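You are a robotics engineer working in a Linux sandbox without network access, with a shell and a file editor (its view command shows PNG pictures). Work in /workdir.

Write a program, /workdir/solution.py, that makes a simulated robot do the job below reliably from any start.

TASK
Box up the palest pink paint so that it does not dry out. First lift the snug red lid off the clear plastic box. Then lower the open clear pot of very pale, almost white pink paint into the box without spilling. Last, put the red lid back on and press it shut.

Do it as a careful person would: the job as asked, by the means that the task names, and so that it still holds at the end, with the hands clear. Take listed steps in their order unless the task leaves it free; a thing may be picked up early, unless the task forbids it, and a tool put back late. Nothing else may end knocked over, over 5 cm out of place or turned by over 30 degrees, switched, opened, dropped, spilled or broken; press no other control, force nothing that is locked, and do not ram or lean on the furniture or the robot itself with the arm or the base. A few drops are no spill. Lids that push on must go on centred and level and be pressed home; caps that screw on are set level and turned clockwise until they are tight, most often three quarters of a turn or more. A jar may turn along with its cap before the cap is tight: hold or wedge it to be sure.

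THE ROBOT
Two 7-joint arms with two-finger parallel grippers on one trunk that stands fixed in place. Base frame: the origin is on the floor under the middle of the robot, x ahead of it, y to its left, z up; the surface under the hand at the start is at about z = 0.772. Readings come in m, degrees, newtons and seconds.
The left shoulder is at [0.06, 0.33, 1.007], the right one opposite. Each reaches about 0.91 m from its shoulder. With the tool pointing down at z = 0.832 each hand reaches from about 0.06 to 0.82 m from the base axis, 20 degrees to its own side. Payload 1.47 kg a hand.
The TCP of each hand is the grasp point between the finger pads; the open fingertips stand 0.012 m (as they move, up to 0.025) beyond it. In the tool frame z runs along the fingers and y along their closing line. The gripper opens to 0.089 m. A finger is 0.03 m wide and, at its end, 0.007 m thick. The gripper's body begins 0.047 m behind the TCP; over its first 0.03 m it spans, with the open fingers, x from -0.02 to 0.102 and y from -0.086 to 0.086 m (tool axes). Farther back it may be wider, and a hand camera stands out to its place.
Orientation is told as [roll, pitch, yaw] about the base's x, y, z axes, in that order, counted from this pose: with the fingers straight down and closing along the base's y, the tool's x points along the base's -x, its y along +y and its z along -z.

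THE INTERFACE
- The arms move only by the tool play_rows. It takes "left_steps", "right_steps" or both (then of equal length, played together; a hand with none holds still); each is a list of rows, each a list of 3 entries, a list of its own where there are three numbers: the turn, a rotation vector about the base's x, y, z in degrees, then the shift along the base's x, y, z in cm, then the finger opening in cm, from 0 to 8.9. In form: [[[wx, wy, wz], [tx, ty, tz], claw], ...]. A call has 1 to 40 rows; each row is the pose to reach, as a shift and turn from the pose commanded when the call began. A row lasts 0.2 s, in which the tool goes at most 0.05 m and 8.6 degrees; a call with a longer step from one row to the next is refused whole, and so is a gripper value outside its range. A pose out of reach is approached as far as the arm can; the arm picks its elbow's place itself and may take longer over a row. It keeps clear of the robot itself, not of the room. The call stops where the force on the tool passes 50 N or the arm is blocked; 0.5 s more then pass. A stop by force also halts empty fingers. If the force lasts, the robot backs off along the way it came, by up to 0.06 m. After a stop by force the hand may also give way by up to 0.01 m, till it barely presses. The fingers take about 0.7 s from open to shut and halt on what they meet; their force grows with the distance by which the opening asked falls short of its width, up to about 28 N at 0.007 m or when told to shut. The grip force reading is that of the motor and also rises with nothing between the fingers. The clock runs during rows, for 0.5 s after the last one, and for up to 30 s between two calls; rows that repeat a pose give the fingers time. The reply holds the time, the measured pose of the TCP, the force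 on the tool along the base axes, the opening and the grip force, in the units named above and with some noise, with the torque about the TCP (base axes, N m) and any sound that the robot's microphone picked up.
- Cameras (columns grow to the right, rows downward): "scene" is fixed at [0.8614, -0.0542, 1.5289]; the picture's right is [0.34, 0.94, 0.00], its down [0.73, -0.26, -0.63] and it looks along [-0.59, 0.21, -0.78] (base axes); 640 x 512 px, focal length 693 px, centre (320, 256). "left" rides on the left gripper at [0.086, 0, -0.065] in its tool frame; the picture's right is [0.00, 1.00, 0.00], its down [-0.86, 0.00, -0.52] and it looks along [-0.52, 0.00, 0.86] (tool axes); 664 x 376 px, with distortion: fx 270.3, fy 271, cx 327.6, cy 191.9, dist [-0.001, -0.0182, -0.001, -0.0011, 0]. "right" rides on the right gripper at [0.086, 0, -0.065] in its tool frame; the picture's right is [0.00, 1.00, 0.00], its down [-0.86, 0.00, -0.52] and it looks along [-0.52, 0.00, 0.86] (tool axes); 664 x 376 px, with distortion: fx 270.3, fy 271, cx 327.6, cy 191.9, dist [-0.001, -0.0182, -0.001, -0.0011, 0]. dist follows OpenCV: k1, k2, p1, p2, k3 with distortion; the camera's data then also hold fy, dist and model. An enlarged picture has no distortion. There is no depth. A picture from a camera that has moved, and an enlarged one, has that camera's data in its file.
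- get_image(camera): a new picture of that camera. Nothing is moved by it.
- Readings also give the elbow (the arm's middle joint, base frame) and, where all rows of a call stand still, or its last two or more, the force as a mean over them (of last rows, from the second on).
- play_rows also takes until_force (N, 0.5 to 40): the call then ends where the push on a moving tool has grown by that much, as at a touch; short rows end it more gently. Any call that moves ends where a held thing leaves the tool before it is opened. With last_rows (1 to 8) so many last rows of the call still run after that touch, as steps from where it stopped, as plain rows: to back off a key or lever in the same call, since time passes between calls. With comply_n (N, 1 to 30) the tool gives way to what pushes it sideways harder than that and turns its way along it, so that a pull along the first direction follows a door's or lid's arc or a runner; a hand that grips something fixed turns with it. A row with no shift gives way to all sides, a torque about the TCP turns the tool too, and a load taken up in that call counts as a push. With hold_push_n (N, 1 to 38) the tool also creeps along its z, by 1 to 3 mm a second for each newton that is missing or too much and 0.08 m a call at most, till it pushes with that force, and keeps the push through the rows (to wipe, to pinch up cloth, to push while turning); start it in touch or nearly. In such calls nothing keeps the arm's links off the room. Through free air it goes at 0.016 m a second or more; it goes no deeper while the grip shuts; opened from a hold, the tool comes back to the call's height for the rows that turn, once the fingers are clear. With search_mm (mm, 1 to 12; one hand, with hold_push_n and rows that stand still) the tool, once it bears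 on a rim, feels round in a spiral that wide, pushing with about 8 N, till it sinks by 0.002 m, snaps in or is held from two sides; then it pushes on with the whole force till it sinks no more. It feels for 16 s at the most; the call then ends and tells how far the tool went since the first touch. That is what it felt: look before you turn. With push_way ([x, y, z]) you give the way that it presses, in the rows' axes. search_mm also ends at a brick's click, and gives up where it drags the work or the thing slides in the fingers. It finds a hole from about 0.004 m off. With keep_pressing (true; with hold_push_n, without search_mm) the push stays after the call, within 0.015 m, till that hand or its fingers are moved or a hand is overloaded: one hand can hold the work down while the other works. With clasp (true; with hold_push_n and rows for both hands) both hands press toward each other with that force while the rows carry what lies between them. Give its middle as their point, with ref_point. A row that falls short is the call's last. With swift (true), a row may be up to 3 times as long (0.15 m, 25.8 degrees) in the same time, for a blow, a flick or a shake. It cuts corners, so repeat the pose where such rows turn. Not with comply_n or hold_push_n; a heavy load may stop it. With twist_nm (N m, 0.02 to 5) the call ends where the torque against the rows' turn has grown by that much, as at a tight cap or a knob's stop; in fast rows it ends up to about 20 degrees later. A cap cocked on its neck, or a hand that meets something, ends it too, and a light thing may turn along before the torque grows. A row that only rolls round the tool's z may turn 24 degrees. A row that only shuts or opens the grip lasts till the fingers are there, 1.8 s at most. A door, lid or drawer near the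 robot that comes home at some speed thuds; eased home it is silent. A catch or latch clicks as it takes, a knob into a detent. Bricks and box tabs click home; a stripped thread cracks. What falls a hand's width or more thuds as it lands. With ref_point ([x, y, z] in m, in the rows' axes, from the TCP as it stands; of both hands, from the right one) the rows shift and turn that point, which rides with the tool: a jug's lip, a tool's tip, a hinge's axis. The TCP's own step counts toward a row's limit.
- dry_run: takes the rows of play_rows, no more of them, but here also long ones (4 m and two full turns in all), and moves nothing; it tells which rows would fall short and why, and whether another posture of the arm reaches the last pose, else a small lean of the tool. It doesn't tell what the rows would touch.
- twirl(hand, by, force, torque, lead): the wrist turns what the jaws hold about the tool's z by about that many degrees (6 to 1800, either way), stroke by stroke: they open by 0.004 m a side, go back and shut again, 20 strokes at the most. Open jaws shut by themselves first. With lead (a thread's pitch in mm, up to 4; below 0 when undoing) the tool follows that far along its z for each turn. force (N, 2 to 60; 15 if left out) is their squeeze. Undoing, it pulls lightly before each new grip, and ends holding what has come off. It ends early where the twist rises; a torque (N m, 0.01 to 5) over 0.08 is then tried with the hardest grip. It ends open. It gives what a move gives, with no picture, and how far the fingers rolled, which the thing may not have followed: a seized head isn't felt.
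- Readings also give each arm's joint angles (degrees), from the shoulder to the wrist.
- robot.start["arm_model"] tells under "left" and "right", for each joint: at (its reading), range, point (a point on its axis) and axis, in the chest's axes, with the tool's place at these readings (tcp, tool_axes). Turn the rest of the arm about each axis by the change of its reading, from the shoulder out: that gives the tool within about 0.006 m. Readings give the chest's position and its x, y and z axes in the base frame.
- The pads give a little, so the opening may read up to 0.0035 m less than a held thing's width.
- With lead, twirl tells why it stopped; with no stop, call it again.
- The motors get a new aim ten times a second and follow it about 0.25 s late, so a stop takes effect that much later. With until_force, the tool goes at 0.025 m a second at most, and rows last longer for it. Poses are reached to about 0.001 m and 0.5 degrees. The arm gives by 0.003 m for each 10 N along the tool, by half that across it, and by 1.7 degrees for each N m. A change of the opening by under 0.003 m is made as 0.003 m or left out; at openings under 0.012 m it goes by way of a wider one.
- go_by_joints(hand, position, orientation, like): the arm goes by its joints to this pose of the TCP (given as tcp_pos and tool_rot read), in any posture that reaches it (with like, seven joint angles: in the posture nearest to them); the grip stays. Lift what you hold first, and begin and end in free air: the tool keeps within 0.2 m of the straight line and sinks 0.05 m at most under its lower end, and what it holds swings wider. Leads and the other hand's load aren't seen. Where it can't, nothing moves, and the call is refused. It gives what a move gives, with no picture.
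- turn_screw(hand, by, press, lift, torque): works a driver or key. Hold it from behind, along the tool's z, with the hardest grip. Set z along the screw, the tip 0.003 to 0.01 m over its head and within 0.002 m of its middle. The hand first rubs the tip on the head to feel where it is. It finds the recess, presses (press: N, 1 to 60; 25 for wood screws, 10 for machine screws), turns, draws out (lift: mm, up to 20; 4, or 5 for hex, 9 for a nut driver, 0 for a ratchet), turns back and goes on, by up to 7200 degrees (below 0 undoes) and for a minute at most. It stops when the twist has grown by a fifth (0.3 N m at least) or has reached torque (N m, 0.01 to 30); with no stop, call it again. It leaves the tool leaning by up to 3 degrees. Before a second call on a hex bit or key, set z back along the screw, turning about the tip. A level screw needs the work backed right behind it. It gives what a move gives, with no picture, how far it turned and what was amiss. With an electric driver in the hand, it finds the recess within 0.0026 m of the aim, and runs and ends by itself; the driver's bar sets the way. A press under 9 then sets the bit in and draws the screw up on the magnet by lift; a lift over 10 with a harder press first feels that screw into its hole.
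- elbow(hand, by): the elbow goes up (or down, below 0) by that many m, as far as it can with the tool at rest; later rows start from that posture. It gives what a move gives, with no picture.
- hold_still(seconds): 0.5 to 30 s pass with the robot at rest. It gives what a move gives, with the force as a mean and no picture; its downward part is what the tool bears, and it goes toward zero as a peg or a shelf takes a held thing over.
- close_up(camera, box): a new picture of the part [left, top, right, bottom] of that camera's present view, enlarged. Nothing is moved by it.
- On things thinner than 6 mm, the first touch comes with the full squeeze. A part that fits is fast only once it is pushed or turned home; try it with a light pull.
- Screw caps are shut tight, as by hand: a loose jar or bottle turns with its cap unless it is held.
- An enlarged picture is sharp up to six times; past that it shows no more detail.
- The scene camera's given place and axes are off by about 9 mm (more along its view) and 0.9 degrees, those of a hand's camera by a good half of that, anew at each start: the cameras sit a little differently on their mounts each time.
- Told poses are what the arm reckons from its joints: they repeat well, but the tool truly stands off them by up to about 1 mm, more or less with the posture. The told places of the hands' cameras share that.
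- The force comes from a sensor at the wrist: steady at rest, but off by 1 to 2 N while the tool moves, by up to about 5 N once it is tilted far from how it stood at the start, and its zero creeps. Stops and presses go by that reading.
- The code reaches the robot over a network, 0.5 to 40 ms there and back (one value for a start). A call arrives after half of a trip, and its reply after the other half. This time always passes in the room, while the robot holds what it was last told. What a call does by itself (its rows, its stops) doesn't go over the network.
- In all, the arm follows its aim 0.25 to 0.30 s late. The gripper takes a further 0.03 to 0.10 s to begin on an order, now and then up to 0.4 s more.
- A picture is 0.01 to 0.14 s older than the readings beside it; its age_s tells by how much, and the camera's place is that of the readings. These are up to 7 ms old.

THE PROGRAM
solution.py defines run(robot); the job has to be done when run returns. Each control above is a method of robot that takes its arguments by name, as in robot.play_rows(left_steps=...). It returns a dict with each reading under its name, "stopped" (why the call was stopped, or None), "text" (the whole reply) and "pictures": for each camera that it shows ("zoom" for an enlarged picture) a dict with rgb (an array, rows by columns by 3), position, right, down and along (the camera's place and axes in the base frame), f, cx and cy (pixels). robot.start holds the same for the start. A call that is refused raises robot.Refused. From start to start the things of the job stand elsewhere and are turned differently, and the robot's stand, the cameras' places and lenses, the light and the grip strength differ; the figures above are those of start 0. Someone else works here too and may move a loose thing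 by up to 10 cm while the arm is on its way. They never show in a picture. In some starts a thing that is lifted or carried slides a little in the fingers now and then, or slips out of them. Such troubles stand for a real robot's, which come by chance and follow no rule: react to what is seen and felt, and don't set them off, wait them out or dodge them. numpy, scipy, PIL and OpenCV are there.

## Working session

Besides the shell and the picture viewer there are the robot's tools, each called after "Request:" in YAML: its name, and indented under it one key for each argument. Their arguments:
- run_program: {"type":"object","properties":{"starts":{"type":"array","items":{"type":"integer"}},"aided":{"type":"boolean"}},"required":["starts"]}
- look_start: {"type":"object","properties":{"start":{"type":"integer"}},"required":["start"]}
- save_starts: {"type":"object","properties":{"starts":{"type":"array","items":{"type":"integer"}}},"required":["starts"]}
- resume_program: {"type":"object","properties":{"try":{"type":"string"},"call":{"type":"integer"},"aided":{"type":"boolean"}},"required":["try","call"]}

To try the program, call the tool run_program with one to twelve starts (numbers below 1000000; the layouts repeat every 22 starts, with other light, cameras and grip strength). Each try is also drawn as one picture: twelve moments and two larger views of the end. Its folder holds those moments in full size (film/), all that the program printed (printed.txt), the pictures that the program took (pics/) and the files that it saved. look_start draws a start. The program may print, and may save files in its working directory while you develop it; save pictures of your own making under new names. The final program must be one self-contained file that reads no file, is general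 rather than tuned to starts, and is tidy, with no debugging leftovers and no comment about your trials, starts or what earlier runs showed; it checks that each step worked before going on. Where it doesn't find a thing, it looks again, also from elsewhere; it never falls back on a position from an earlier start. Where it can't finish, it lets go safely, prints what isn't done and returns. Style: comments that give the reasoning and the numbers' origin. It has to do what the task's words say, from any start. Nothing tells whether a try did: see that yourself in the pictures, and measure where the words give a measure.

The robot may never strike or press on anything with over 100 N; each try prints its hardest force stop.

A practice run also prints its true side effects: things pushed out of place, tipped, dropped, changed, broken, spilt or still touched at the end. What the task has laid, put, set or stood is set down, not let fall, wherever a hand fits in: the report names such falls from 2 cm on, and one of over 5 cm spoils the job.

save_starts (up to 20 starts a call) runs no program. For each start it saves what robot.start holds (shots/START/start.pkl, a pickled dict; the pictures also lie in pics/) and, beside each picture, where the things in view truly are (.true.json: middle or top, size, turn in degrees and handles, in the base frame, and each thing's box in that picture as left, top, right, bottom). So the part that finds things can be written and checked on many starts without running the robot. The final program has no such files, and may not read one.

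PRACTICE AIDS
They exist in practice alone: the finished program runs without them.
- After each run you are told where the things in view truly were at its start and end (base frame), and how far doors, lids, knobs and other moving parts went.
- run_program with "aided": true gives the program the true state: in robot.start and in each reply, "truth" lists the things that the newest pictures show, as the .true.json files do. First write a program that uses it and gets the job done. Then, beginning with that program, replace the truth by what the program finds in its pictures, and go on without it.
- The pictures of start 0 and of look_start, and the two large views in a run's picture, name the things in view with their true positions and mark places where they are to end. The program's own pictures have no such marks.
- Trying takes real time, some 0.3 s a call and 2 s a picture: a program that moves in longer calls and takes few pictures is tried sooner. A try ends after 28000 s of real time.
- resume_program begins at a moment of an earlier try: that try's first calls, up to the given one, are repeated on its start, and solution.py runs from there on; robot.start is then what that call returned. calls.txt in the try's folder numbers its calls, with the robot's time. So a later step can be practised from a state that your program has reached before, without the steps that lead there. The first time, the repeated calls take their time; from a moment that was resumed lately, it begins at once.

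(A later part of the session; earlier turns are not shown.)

```bash
cd /workdir && for s in 2 6 15; do echo == $s; cat runs/018_start$s/printed.txt | cut -c1-135; done
```

```text
== 2
W right [ 0.53 -0.05  0.  ] [ 0.679 -0.132  0.   ]
joints right 1.9 [  35.9   -4.3  -30.9  107.5   -2.4   76.2 -174.4]
joints left 4.1 [  48.7   21.4  -10.    83.8    3.8   75.2 -141.6]
hold l 20.1 [0.4699, -0.0499, 0.7987] [0.0, 67.8, -179.8] F [-2.5, 0.0, 2.1] w 0.0784  
touch r 31.9 [0.5002, -0.0925, 0.8612] [0.1, -0.1, 179.9] F [-0.2, -0.4, 0.9] w 0.0236  the force on the tool changed 
pinch r 33.1 [0.5002, -0.0928, 0.8613] [0.2, -0.1, 179.9] F [-0.1, -1.1, 0.6] w 0.012  
preload l 34.7 [0.4701, -0.0497, 0.7986] [0.0, 68.0, -179.7] F [-4.9, 2.9, 10.6] w 0.0784  
   pull 0 [1.4, -1.1, -6.4] [-4.8, 1.9, 10.6] [0.531, -0.051, 0.803] 0 
   pull 1 [2.1, -1.7, -9.7] [-4.2, 1.9, 10.3] [0.531, -0.051, 0.803] 1 
   * . lid [0.531, -0.05, 0.84] 0.0 0 t 37.6
   pull 2 [1.6, 0.5, -0.3] [-3.0, 1.9, 9.3] [0.531, -0.05, 0.802] 0 pop
      rel lid [ 30 -43  30] 0 0 z 0.855 w 0.012 38.9
pulled r 38.9 [0.4996, -0.0927, 0.8854] [0.1, -0.1, 179.9] F [0.1, -0.2, -0.3] w 0.012  
      rel lid [ 36 -69  73] -5 45 z 0.812 w 0.0 40.8
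.side r 40.8 [0.4997, -0.0479, 0.8844] [-0.1, 1.0, -179.9] F [0.1, -0.4, 0.2] w 0.0  the held thing left the tool; 
grasp [0, 0, -180]
      rel pot [ 0 -1  6] 1 0 z 0.799 w 0.0652 56.1
potgrip r 56.1 [0.6794, -0.1316, 0.8048] [0.2, 0.0, 180.0] F [-0.6, -0.1, 0.3] w 0.0652  
      rel pot [ 0 -1  6] 1 0 z 0.826 w 0.0652 57.3
      rel pot [0 0 6] 1 0 z 0.854 w 0.0652 58.5
      rel pot [0 0 7] 1 0 z 0.87 w 0.066 59.5
      rel pot [ 0 -1  6] 4 0 z 0.871 w 0.0652 60.8
      rel pot [ 0 -1  6] 4 0 z 0.871 w 0.0652 62.2
      rel pot [ 0 -1  6] 4 0 z 0.871 w 0.0652 63.7
      rel pot [ 0 -1  6] 4 0 z 0.871 w 0.0652 65.1
      rel pot [0 0 6] 4 0 z 0.871 w 0.0652 66.5
      rel pot [ 1 -1  5] 4 0 z 0.872 w 0.0652 67.6
      rel pot [0 0 6] 4 0 z 0.803 w 0.0652 72.1
   * potin lid [0.536, 0.027, 0.811] -4.0 42 t 72.1
potin r 72.1 [0.5422, -0.0502, 0.8086] [0.1, -0.1, -90.1] F [0.0, 0.1, -1.4] w 0.0652 : the force on the tool change 
touch2 r 83.4 [0.539, 0.0715, 0.8343] [-0.2, -0.1, 176.3] F [0.0, -0.1, 0.1] w 0.024  
      rel lid [ 1 41 24] 1 41 z 0.81 w 0.0 84.8
pinch2 r 84.8 [0.539, 0.0714, 0.8342] [-0.2, -0.1, 176.3] F [0.0, 0.0, 0.2] w 0.0  
touch2 r 92.6 [0.5403, 0.0755, 0.8337] [0.0, 0.1, 177.2] F [0.0, 0.0, 0.2] w 0.024  
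      rel lid [ 1 43 24] 0 40 z 0.81 w 0.0 93.8
pinch2 r 93.8 [0.5403, 0.0755, 0.8337] [0.0, 0.1, 177.2] F [-0.1, 0.1, 0.1] w 0.0  
touch2 r 103.3 [0.5417, 0.0748, 0.8342] [-0.1, 0.1, 177.1] F [-0.2, 0.0, 0.1] w 0.024  
      rel lid [ 1 43 24] -1 40 z 0.81 w 0.0 104.5
pinch2 r 104.5 [0.5408, 0.0749, 0.8343] [-0.1, 0.1, 177.1] F [0.0, -0.1, 0.2] w 0.0  
END [0.541, 0.032, 0.81] [0.53, -0.05, 0.802] [0.542, -0.049, 0.803]
                                                                                                                                       
== 6
W left [ 0.48 -0.05  0.  ] [0.558 0.06  0.   ]
joints left 2.1 [  33.1   -4.1  -28.3  107.4   -1.9   76.4 -174.5]
joints right 3.4 [  43.8    1.2   -8.2  110.1    0.2   69.1 -144.5]
hold r 17.8 [0.4204, -0.0506, 0.8] [0.1, 67.9, 179.9] F [1.8, 1.3, 3.1] w 0.0788  
touch l 30.8 [0.4507, -0.0071, 0.8615] [0.2, 0.1, 179.9] F [-0.1, 0.5, 0.8] w 0.0239 the force on the tool changed  
pinch l 32.0 [0.4507, -0.0075, 0.8615] [0.2, 0.1, -180.0] F [0.4, -2.2, 0.1] w 0.012  
preload r 33.5 [0.4206, -0.0496, 0.7997] [0.1, 68.1, 179.8] F [-1.4, 2.2, 9.5] w 0.0788  
   pull 0 [1.1, -1.5, -4.9] [-1.8, 2.4, 10.6] [0.481, -0.049, 0.803] 0 
   * . lid [0.481, -0.049, 0.837] 0.0 0 t 35.4
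   pull 1 [-0.1, 0.0, -0.2] [-0.7, 3.2, 8.0] [0.481, -0.049, 0.802] 0 pop
      rel lid [29 43 29] 0 1 z 0.856 w 0.012 36.7
pulled l 36.7 [0.4512, -0.0063, 0.8852] [0.0, -0.4, 179.9] F [-0.1, 0.0, -0.3] w 0.012  
      rel lid [29 43 30] 0 1 z 0.855 w 0.012 38.6
      rel lid [29 42 30] 0 2 z 0.856 w 0.012 39.7
      rel lid [30 43 30] 0 3 z 0.856 w 0.012 40.9
      rel lid [30 42 30] 0 3 z 0.857 w 0.012 41.6
      rel lid [30 42 30] 0 3 z 0.82 w 0.012 42.7
      rel lid [29 43 30] 0 3 z 0.795 w 0.012 43.7
      rel lid [29 43 29] 0 3 z 0.786 w 0.012 45.9
parked l 45.9 [0.4521, -0.1436, 0.8137] [-0.2, 3.4, -179.9] F [-0.4, 0.1, 0.7] w 0.012 the force on the tool changed  
grasp [0, 0, 90]
      rel pot [1 0 6] 49 0 z 0.799 w 0.064 60.2
potgrip l 60.2 [0.5577, 0.0606, 0.8048] [0.0, -0.5, 90.1] F [-0.1, 0.0, 0.1] w 0.064  
      rel pot [1 0 5] 49 0 z 0.826 w 0.064 61.3
      rel pot [1 0 6] 49 0 z 0.853 w 0.064 62.5
      rel pot [1 0 5] 49 0 z 0.871 w 0.064 63.4
      rel pot [0 0 6] 49 0 z 0.871 w 0.064 64.7
      rel pot [1 0 6] 49 0 z 0.871 w 0.064 66.0
      rel pot [0 0 6] 49 0 z 0.871 w 0.064 67.4
      rel pot [ 0 -1  5] 49 0 z 0.871 w 0.064 68.1
      rel pot [0 0 6] 49 0 z 0.803 w 0.064 72.7
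potin l 72.7 [0.4931, -0.0507, 0.8089] [0.0, -0.5, 90.1] F [-0.1, 0.6, 0.7] w 0.064  the force on the tool changed 
touch2 l 84.4 [0.4825, -0.1434, 0.8156] [0.3, 3.5, 179.9] F [-0.2, -0.2, 0.2] w 0.0239 the force on the tool changed  
      rel lid [-1 43 30] 0 3 z 0.786 w 0.012 86.3
pinch2 l 86.3 [0.4824, -0.1427, 0.8156] [0.5, 3.5, 179.8] F [-0.7, -0.3, 1.6] w 0.012  
      rel lid [-1 42 30] 0 4 z 0.814 w 0.012 87.5
      rel lid [ 7 26 89] 2 3 z 0.785 w 0.0 88.8
.lift2 l 88.8 [0.4832, -0.1437, 0.8739] [-0.1, 3.2, 179.8] F [-0.1, -0.1, -0.1] w 0.0 the held thing left the tool;  
touch2 l 95.4 [0.4964, -0.2137, 0.8155] [-0.2, 3.3, -177.8] F [-0.3, 0.0, 0.8] w 0.0239 the force on the tool changed  
      rel lid [ -2 -43  31] 0 3 z 0.785 w 0.012 96.5
pinch2 l 96.5 [0.4965, -0.2124, 0.8158] [-0.2, 3.3, -177.8] F [0.0, 0.0, 0.0] w 0.012  
      rel lid [ -1 -44  30] 0 3 z 0.816 w 0.012 97.6
      rel lid [ -1 -43  31] 0 3 z 0.845 w 0.012 99.5
      rel lid [ -1 -43  30] 0 3 z 0.856 w 0.012 100.3
      rel lid [ -4 -52  74] 5 44 z 0.812 w 0.0 101.6
.back l 101.6 [0.4909, -0.1721, 0.8864] [0.3, 2.2, -178.8] F [0.0, -0.1, 0.0] w 0.0 the held thing left the tool;  
touch2 l 110.2 [0.494, -0.1649, 0.8337] [-0.1, -0.1, -175.0] F [0.1, 0.0, 0.1] w 0.0239  
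      rel lid [ -1 -43  22] 0 44 z 0.812 w 0.0 111.5
pinch2 l 111.5 [0.4939, -0.1649, 0.8337] [-0.1, -0.1, -175.0] F [0.0, -0.1, 0.1] w 0.0  
END [0.489, -0.122, 0.812] [0.481, -0.05, 0.802] [0.493, -0.051, 0.803]
                                                                                                                                       
== 15
W left [0.48 0.   0.  ] [0.507 0.123 0.   ]
joints left 1.7 [  36.3   -4.   -31.3  107.1   -2.2   76.5 -174.6]
joints right 3.1 [  52.7    7.2  -13.1  103.     1.4   70.2 -140.8]
hold r 18.3 [0.4195, -0.001, 0.7993] [0.3, 68.2, -180.0] F [0.0, 0.3, -0.3] w 0.0787  
touch l 30.5 [0.4497, 0.0432, 0.8608] [-0.2, -0.3, -179.9] F [-0.2, 0.0, 0.9] w 0.0235 the force on the tool changed  
pinch l 31.9 [0.4496, 0.0431, 0.8608] [-0.2, -0.3, -179.8] F [-0.5, -0.2, 1.0] w 0.012  
preload r 33.5 [0.4202, -0.0006, 0.7992] [0.3, 68.4, 180.0] F [-2.7, -2.2, 9.3] w 0.0787  
   pull 0 [1.4, 1.0, -5.6] [-1.7, -1.3, 9.4] [0.481, 0.001, 0.803] 0 
   * . lid [0.481, -0.001, 0.839] 0.0 1 t 35.4
   pull 1 [-1.5, 3.0, 0.8] [-1.1, -3.1, 9.9] [0.482, 0.0, 0.802] 0 pop
      rel lid [31 44 29] 0 0 z 0.855 w 0.012 36.8
pulled l 36.8 [0.4494, 0.0428, 0.8846] [-0.2, -0.1, -179.9] F [0.1, -0.2, 0.0] w 0.012  
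      rel lid [31 44 29] 0 2 z 0.856 w 0.012 38.7
      rel lid [30 44 28] 0 3 z 0.857 w 0.012 39.9
      rel lid [31 44 29] 0 3 z 0.857 w 0.012 41.1
      rel lid [31 44 29] 0 4 z 0.857 w 0.012 41.8
      rel lid [30 44 29] 0 4 z 0.82 w 0.012 43.0
      rel lid [31 44 29] 0 4 z 0.797 w 0.012 44.0
      rel lid [31 44 29] 0 4 z 0.786 w 0.012 46.2
parked l 46.2 [0.4501, -0.0922, 0.8129] [0.2, 3.4, -179.9] F [0.0, -0.1, 1.0] w 0.012 the force on the tool changed  
grasp [0, 0, 90]
      rel pot [ 0 -1  6] 23 0 z 0.799 w 0.0647 59.1
potgrip l 59.1 [0.5065, 0.1234, 0.8048] [0.0, -0.1, 89.7] F [0.0, -0.1, 0.5] w 0.0647  
      rel pot [0 0 6] 23 0 z 0.826 w 0.0647 60.3
      rel pot [-1  0  6] 23 0 z 0.853 w 0.0647 61.4
      rel pot [-1  0  6] 23 0 z 0.872 w 0.0647 62.4
      rel pot [-1 -1  5] 23 0 z 0.872 w 0.0647 63.8
      rel pot [0 0 6] 23 0 z 0.871 w 0.0647 65.1
      rel pot [0 0 6] 23 0 z 0.871 w 0.0647 66.5
      rel pot [0 0 6] 23 0 z 0.871 w 0.0647 67.3
      rel pot [0 0 6] 23 0 z 0.803 w 0.0647 71.8
potin l 71.8 [0.4936, -0.0001, 0.8087] [0.0, 0.0, 89.7] F [-0.4, -0.2, 0.7] w 0.0647  the force on the tool changed 
touch2 l 82.8 [0.4818, -0.0929, 0.8148] [0.1, 3.2, -179.7] F [0.0, -0.5, 1.1] w 0.0235 the force on the tool changed  
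      rel lid [-2 43 30] 0 3 z 0.785 w 0.012 84.0
pinch2 l 84.0 [0.4817, -0.0928, 0.815] [0.1, 3.2, -179.7] F [0.2, -0.3, 0.9] w 0.012  
      rel lid [-2 44 30] 0 3 z 0.812 w 0.012 85.1
      rel lid [ 5 30 82] -2 3 z 0.785 w 0.0 86.2
.lift2 l 86.2 [0.4828, -0.093, 0.867] [-0.3, 3.3, 179.8] F [0.0, -0.4, 0.3] w 0.0 the held thing left the tool;  
touch2 l 94.0 [0.4907, -0.1659, 0.8148] [0.0, 3.4, 178.2] F [-0.2, -0.2, 1.0] w 0.0241 the force on the tool changed  
      rel lid [ -2 -42  29] 0 3 z 0.786 w 0.012 96.0
pinch2 l 96.0 [0.4908, -0.166, 0.8149] [0.0, 3.4, 178.2] F [0.1, -0.9, 1.8] w 0.012  
      rel lid [ -2 -42  29] 0 3 z 0.811 w 0.012 97.2
      rel lid [ -2 -42  29] 0 3 z 0.837 w 0.012 98.3
      rel lid [ -1 -42  29] 0 3 z 0.854 w 0.012 99.3
      rel lid [ -2 -42  28] 0 2 z 0.855 w 0.012 100.5
      rel lid [ -2 -43  29] 0 1 z 0.854 w 0.012 101.6
      rel lid [ -2 -42  30] 0 0 z 0.854 w 0.012 102.8
      rel lid [ -2 -42  29] 0 0 z 0.846 w 0.012 104.0
      rel lid [ -2 -42  29] 0 0 z 0.841 w 0.012 105.2
   * . lid [0.481, 0.0, 0.833] 0.0 0 t 106.4
centre l 113.3 [0.4809, -0.0001, 0.8611] [0.0, -0.2, 179.6] F [0.1, -0.2, 0.8] w 0.0  the force on the tool changed 
press l 117.3 [0.4819, -0.0006, 0.8601] [0.3, 0.0, 179.6] F [-8.7, 6.3, 25.5] w 0.0  
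   * . lid [0.48, 0.001, 0.833] 0.0 0 t 118.4
END [0.48, 0.0, 0.833] [0.481, 0.0, 0.802] [0.494, 0.0, 0.803]
                                                                                                                                       
```

```bash
cd /workdir && for s in 1 3 5 7 9 12 13 14 16; do echo == $s; grep -E '\* |^press|^centre|^joints' runs/018_start$s/printed.txt | grep -v '\* press' | cut -c1-130; grep rel runs/018_start$s/printed.txt | python3 -c "
import sys,re
last=None
for l in sys.stdin:
    m=re.match(r'\s+rel (\w+) \[(.*)\] (\S+) (\S+) z (\S+) w (\S+) (\S+)',l)
    if not m: continue
    v=[int(x) for x in m[2].split()]+[int(m[3]),int(m[4])]
    if last is None or last[0]!=m[1] or max(abs(a-b) for a,b in zip(v,last[1]))>1: print(l.rstrip()); last=(m[1],v)
"; done
```

```text
== 1
joints right 1.6 [  35.8   -4.   -30.9  107.2   -2.2   76.4 -174.4]
joints left 3.2 [  48.7   21.4   -9.8   84.     3.8   75.  -141.3]
   * . lid [0.53, -0.05, 0.841] 0.0 0 t 35.5
   * . lid [0.53, -0.05, 0.833] -1.0 0 t 99.1
centre r 106.2 [0.5297, -0.0484, 0.8617] [-0.1, 0.0, -179.8] F [-0.2, 0.0, 0.0] w 0.0 : the force on the tool change 
press r 110.2 [0.5308, -0.0477, 0.8607] [-0.4, 0.3, -179.6] F [-7.9, -4.0, 23.9] w 0.0  
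      rel lid [ 30 -43  30] 0 0 z 0.856 w 0.0119 36.9
      rel lid [ 29 -42  29] 0 2 z 0.857 w 0.0119 39.9
      rel pot [1 0 6] 33 0 z 0.799 w 0.0653 60.7
      rel lid [ -3 -43  30] 0 3 z 0.785 w 0.0119 88.3
      rel lid [ -3 -43  30] 0 1 z 0.854 w 0.0119 93.6
== 3
joints right 1.6 [  34.9   -4.2  -30.1  107.3   -2.2   76.3 -174.6]
joints left 3.5 [  41.    23.2   -9.    81.3    3.4   75.6 -148.2]
   * . lid [0.581, 0.001, 0.841] 0.0 0 t 36.2
   * . lid [0.581, 0.001, 0.833] 0.0 0 t 96.6
centre r 103.7 [0.5808, 0.0013, 0.8616] [0.1, 0.0, -179.9] F [-0.4, 0.0, 0.5] w 0.0 : the force on the tool change 
press r 107.7 [0.5815, 0.0013, 0.8598] [-0.2, 0.2, -179.9] F [-8.5, -4.1, 21.6] w 0.0  snap
      rel lid [ 29 -43  30] 0 1 z 0.855 w 0.012 37.6
      rel lid [ 29 -43  30] 0 3 z 0.857 w 0.012 40.8
      rel pot [0 0 7] -5 0 z 0.799 w 0.0653 61.1
      rel lid [ -3 -43  29] 0 3 z 0.786 w 0.012 85.8
      rel lid [ -2 -44  30] 0 0 z 0.855 w 0.012 92.4
== 5
joints right 1.6 [  36.6   -4.1  -31.8  107.1   -2.2   76.5 -174.8]
joints left 3.3 [  46.8   14.8  -11.4   93.2    3.    72.3 -145. ]
   * . lid [0.531, 0.0, 0.838] 0.0 0 t 35.3
   * . lid [0.532, 0.139, 0.785] 0.0 3 t 46.4
   * . lid [0.53, 0.0, 0.833] 0.0 0 t 100.7
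centre r 108.2 [0.53, 0.0011, 0.8611] [0.2, 0.0, -179.8] F [0.4, -0.1, 0.3] w 0.0 : the force on the tool change 
press r 112.1 [0.5305, 0.0018, 0.8594] [-0.2, 0.1, -179.7] F [-7.4, -4.4, 22.5] w 0.0  snap
      rel lid [ 30 -42  30] 0 0 z 0.855 w 0.0119 36.7
      rel lid [ 29 -43  29] 0 2 z 0.856 w 0.0119 38.6
      rel lid [ 30 -42  30] 0 4 z 0.856 w 0.0119 41.0
      rel pot [0 1 6] 1 0 z 0.799 w 0.0657 60.7
      rel pot [-2  1  5] 1 0 z 0.871 w 0.0657 66.9
      rel lid [ -2 -42  30] 0 3 z 0.785 w 0.0119 89.3
      rel lid [ -2 -43  30] 0 1 z 0.855 w 0.0119 96.2
== 7
joints left 1.7 [  35.4   -4.   -30.6  107.2   -2.1   76.5 -174.6]
joints right 3.8 [  54.9    6.9  -15.5  103.5    1.8   69.8 -141. ]
   * . odds [0.482, 0.0, 0.802] 0.0 0 t 37.8
   * . lid [0.481, 0.0, 0.841] 0.0 0 t 37.8
   * . lid [0.483, -0.133, 0.785] -1.0 3 t 48.9
   * . lid [0.48, 0.0, 0.833] 0.0 0 t 97.8
centre l 105.0 [0.4801, -0.0009, 0.8623] [0.1, 0.2, -179.8] F [-0.2, 0.0, 0.9] w 0.0  the force on the tool changed 
press l 108.9 [0.4807, -0.0013, 0.8605] [0.4, 0.3, -179.8] F [-7.3, 6.2, 24.1] w 0.0  snap
      rel lid [31 43 31] 0 1 z 0.855 w 0.012 39.1
      rel lid [31 42 34] 0 2 z 0.853 w 0.012 42.3
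      rel pot [0 1 6] 76 0 z 0.799 w 0.0631 60.7
      rel lid [-2 43 31] 0 3 z 0.785 w 0.012 88.0
      rel lid [-2 43 30] 0 1 z 0.855 w 0.012 93.2
== 9
joints left 2.4 [  36.3   -4.5  -31.2  107.5   -2.4   76.3 -174.2]
joints right 3.7 [  47.8    6.9   -8.   103.3    1.1   70.1 -140.5]
   * . lid [0.48, 0.001, 0.84] 0.0 0 t 38.8
   * . lid [0.481, -0.139, 0.785] -1.0 3 t 51.5
   * . lid [0.481, 0.0, 0.833] 1.0 0 t 99.8
centre l 107.0 [0.4812, -0.0014, 0.8616] [0.1, 0.1, 179.9] F [-0.3, 0.3, 0.8] w 0.0  the force on the tool changed 
press l 110.9 [0.4819, -0.0022, 0.861] [0.5, 0.2, 179.7] F [-8.8, 7.1, 25.6] w 0.0  
      rel lid [29 43 30] 0 0 z 0.855 w 0.0121 40.1
      rel lid [28 43 30] 0 2 z 0.857 w 0.0121 44.0
      rel pot [1 1 6] 15 0 z 0.799 w 0.0635 63.7
      rel lid [-2 43 29] 0 3 z 0.786 w 0.0121 89.0
      rel lid [-1 43 30] 0 1 z 0.855 w 0.0121 95.5
== 12
joints left 1.4 [  37.6   -4.   -32.8  107.    -1.9   76.7 -174.8]
joints right 3.0 [  41.    23.6   -9.    80.6    3.5   76.1 -148. ]
   * . lid [0.581, -0.001, 0.84] 0.0 0 t 35.4
   * . lid [0.58, -0.001, 0.836] 0.0 4 t 98.1
centre l 104.5 [0.5802, -0.0007, 0.866] [0.2, -0.1, 179.9] F [-0.2, -0.3, 0.9] w 0.0  the force on the tool changed 
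   * touch2 lid [0.58, -0.001, 0.833] 0.0 0 t 110.6
   * . lid [0.58, -0.001, 0.833] 0.0 0 t 117.0
centre l 124.0 [0.5796, -0.0012, 0.862] [0.1, -0.1, 179.9] F [-0.1, 0.2, 0.2] w 0.0  the force on the tool changed 
press l 128.0 [0.5807, -0.002, 0.8611] [0.5, 0.2, 179.9] F [-7.6, 3.6, 22.1] w 0.0  
      rel lid [28 44 30] 0 1 z 0.855 w 0.012 36.7
      rel lid [29 43 30] 0 3 z 0.856 w 0.012 39.7
      rel lid [29 43 32] -1 3 z 0.818 w 0.012 42.0
      rel pot [1 1 6] -23 0 z 0.799 w 0.0647 59.7
      rel pot [2 1 6] -19 0 z 0.871 w 0.064 69.6
      rel lid [-2 43 31] 0 3 z 0.785 w 0.012 87.3
      rel lid [-2 43 30] 0 1 z 0.855 w 0.012 93.9
      rel lid [ 0 43 30] 0 0 z 0.833 w 0.012 111.7
== 13
joints left 2.0 [  31.8   -4.3  -26.9  107.6   -2.1   76.  -174.5]
joints right 3.7 [  40.3    9.1   -8.4  100.6    1.3   70.6 -148.6]
   * . lid [0.53, -0.049, 0.838] 0.0 0 t 38.5
   * . lid [0.531, -0.189, 0.785] 1.0 3 t 50.7
   * . lid [0.53, -0.05, 0.833] 0.0 0 t 99.8
centre l 107.0 [0.5302, -0.0497, 0.8615] [-0.3, -0.1, -179.9] F [0.4, 0.0, 0.6] w 0.0  the force on the tool changed 
press l 111.0 [0.5309, -0.0506, 0.8598] [0.2, 0.2, 180.0] F [-7.4, 5.5, 22.2] w 0.0  snap
      rel lid [29 43 29] 0 0 z 0.856 w 0.012 40.0
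      rel lid [29 43 30] 0 2 z 0.856 w 0.012 43.2
      rel pot [1 0 6] -2 0 z 0.799 w 0.0655 62.6
      rel lid [-1 43 29] 0 3 z 0.786 w 0.012 88.4
      rel lid [-1 42 34] 0 5 z 0.85 w 0.012 92.8
      rel lid [-1 43 34] 0 3 z 0.837 w 0.012 98.6
== 14
joints right 1.3 [  36.1   -4.1  -31.3  107.2   -2.1   76.4 -174.7]
joints left 3.6 [  40.     8.9   -8.1  100.7    1.2   70.6 -148.4]
   * . lid [0.532, 0.049, 0.839] 0.0 1 t 35.8
   * . lid [0.532, 0.05, 0.837] 0.0 4 t 94.0
centre r 100.4 [0.5308, 0.0503, 0.8654] [0.0, 0.0, -179.9] F [0.2, 0.0, -0.2] w 0.0 : the force on the tool change 
   * . lid [0.531, 0.05, 0.833] 0.0 0 t 121.5
centre r 128.8 [0.5314, 0.0508, 0.861] [0.0, 0.2, -179.7] F [-0.1, 0.1, 0.5] w 0.0 : the force on the tool change 
press r 132.8 [0.5324, 0.0513, 0.8594] [-0.3, 0.3, -179.7] F [-7.4, -5.5, 21.4] w 0.0  snap
      rel lid [ 31 -42  30] 0 0 z 0.856 w 0.012 37.1
      rel lid [ 30 -43  29] 0 2 z 0.856 w 0.012 39.0
      rel lid [ 30 -42  29] 0 4 z 0.857 w 0.012 41.3
      rel pot [0 1 6] -13 0 z 0.799 w 0.0641 58.8
      rel lid [ -2 -42  29] 0 3 z 0.785 w 0.012 83.9
      rel lid [ -1 -43  29] 0 1 z 0.856 w 0.012 89.4
      rel lid [ -1 -42  34] 0 0 z 0.833 w 0.0 107.7
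      rel lid [  0 -43  29] 0 0 z 0.833 w 0.012 116.1
== 16
joints left 1.7 [  36.1   -4.1  -31.2  107.2   -2.3   76.4 -174.6]
joints right 3.5 [  44.9    9.3  -13.4  100.5    2.3   70.7 -149.1]
   * . lid [0.531, -0.05, 0.84] 0.0 1 t 38.5
   * . lid [0.53, -0.051, 0.833] 0.0 0 t 106.7
centre l 114.2 [0.5308, -0.0507, 0.8607] [0.2, -0.1, 179.9] F [-0.1, -0.2, 1.3] w 0.0  the force on the tool changed 
press l 118.2 [0.5316, -0.0509, 0.8601] [0.5, 0.1, 179.9] F [-7.1, 5.4, 23.6] w 0.0  
      rel lid [30 42 29] 0 1 z 0.855 w 0.0119 40.7
      rel lid [30 42 28] 0 3 z 0.856 w 0.0119 43.9
      rel pot [ 0 -1  6] -86 0 z 0.799 w 0.0651 64.6
      rel pot [-2 -1  6] -87 0 z 0.872 w 0.0651 76.2
      rel lid [-1 42 28] 0 3 z 0.786 w 0.0119 94.3
      rel lid [-2 42 29] 0 1 z 0.855 w 0.0119 102.2
```

```bash
cd /workdir && cat > dev/data.py <<'EOF'
import pickle, glob, numpy as np, cv2
def load(run):
    return pickle.load(open(f'/workdir/runs/{run}/log.pkl', 'rb'))
RUNS = ['018_start%d' % s for s in (1, 2, 3, 5, 6, 7, 9, 12, 13, 14, 15, 16)] + ['017_start0', '017_start20']
def mont(ims, n, out, labels=None, scale=1.0):
    T = []
    for k, i in enumerate(ims):
        i = np.ascontiguousarray(i[:, :, ::-1]) if i.ndim == 3 else cv2.cvtColor(i, cv2.COLOR_GRAY2BGR)
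        if scale != 1: i = cv2.resize(i, None, fx=scale, fy=scale, interpolation=cv2.INTER_AREA if scale < 1 else cv2.INTER_CUBIC)
        if labels: cv2.putText(i, str(labels[k]), (4, 14), 0, .5, (0, 255, 255), 1)
        T.append(i)
    H = max(t.shape[0] for t in T); W = max(t.shape[1] for t in T)
    T = [cv2.copyMakeBorder(t, 0, H - t.shape[0], 0, W - t.shape[1], 0) for t in T]
    while len(T) % n: T.append(np.zeros_like(T[0]))
    cv2.imwrite(out, np.vstack([np.hstack(T[k:k + n]) for k in range(0, len(T), n)]))
EOF
python3 -c "
import sys; sys.path.insert(0,'dev')
from data import *
L=load('018_start13'); print([e['tag'] for e in L]); print({k:v for k,v in L[0]['pic'].items() if k!='rgb'})
mont([e['pic']['rgb'] for e in L],4,'/tmp/a.png',[e['tag'] for e in L],0.75)
"
```

```text
['Hcal0', 'Hcal90', 'Hcal180', 'prehold_hi', 'prehold', 'held', 'Wcal0', 'Wcal90', 'Wcal180', 'Whover', 'pulledH', 'openH', 'pot90', 'pothover', 'potlow', 'potgrip', 'potover', 'potoverH', 'filled90', 'filledH', 'lidlook', 'lidhover', 'hoverH', 'hoverW', 'lowH', 'lowH', 'released', 'pressed', 'end']
{'position': array([ 0.4127, -0.0492,  1.0649]), 'right': array([-9.e-04,  1.e+00, -1.e-03]), 'down': array([0.8566, 0.0014, 0.516 ]), 'along': array([ 5.160e-01, -4.000e-04, -8.566e-01]), 'f': 270.3, 'cx': 327.6, 'cy': 191.9, 'fy': 271.0, 'dist': array([-0.001 , -0.0182, -0.001 , -0.0011,  0.    ]), 'model': 'radial', 'age_s': 0.102}
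```

View /tmp/a.png

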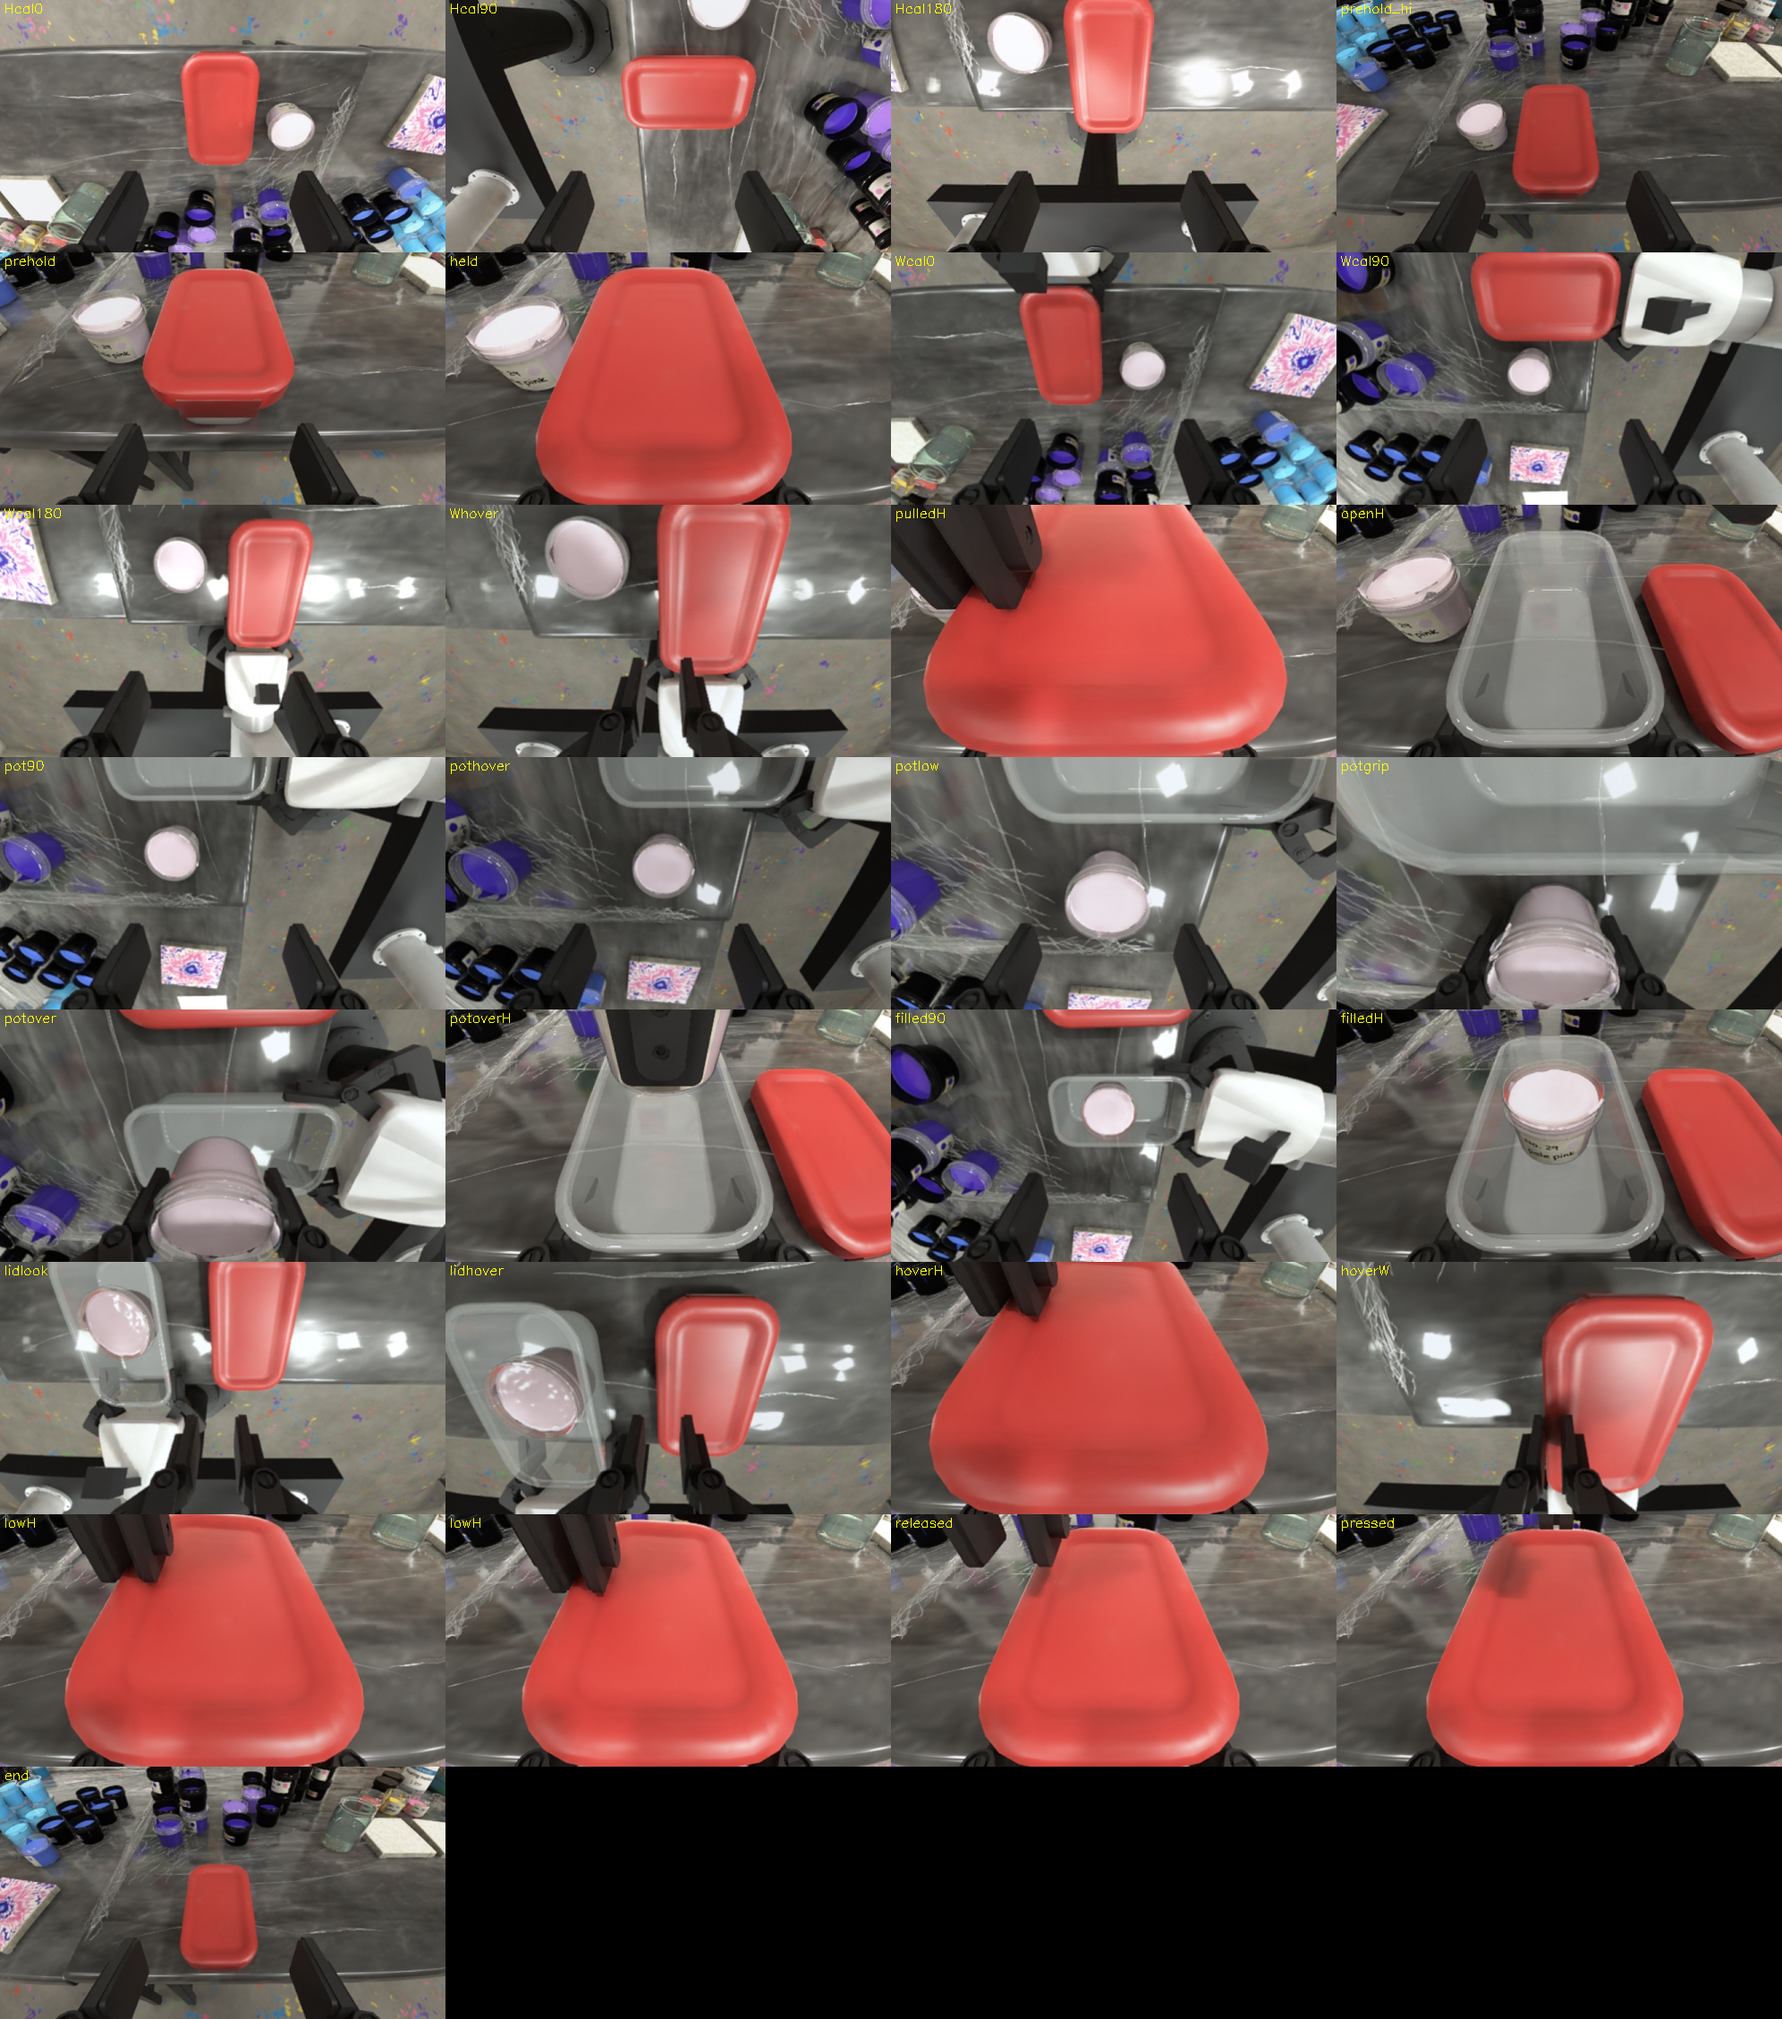

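```bash
cd /workdir && python3 -c "
import sys; sys.path.insert(0,'dev')
from data import *
A=[];B=[];la=[];lb=[]
for r in RUNS[:12]:
    L=load(r); d={e['tag']:e for e in L}
    for t in ('pothover','potlow'): A.append(d[t]['pic']['rgb']); la.append(r[4:]+t)
    for t in ('openH','filledH'): B.append(d[t]['pic']['rgb']); lb.append(r[4:]+t)
mont(A,4,'/tmp/a.png',la,0.72); mont(B,4,'/tmp/b.png',lb,0.72)
"
```

```text
(no output)
```

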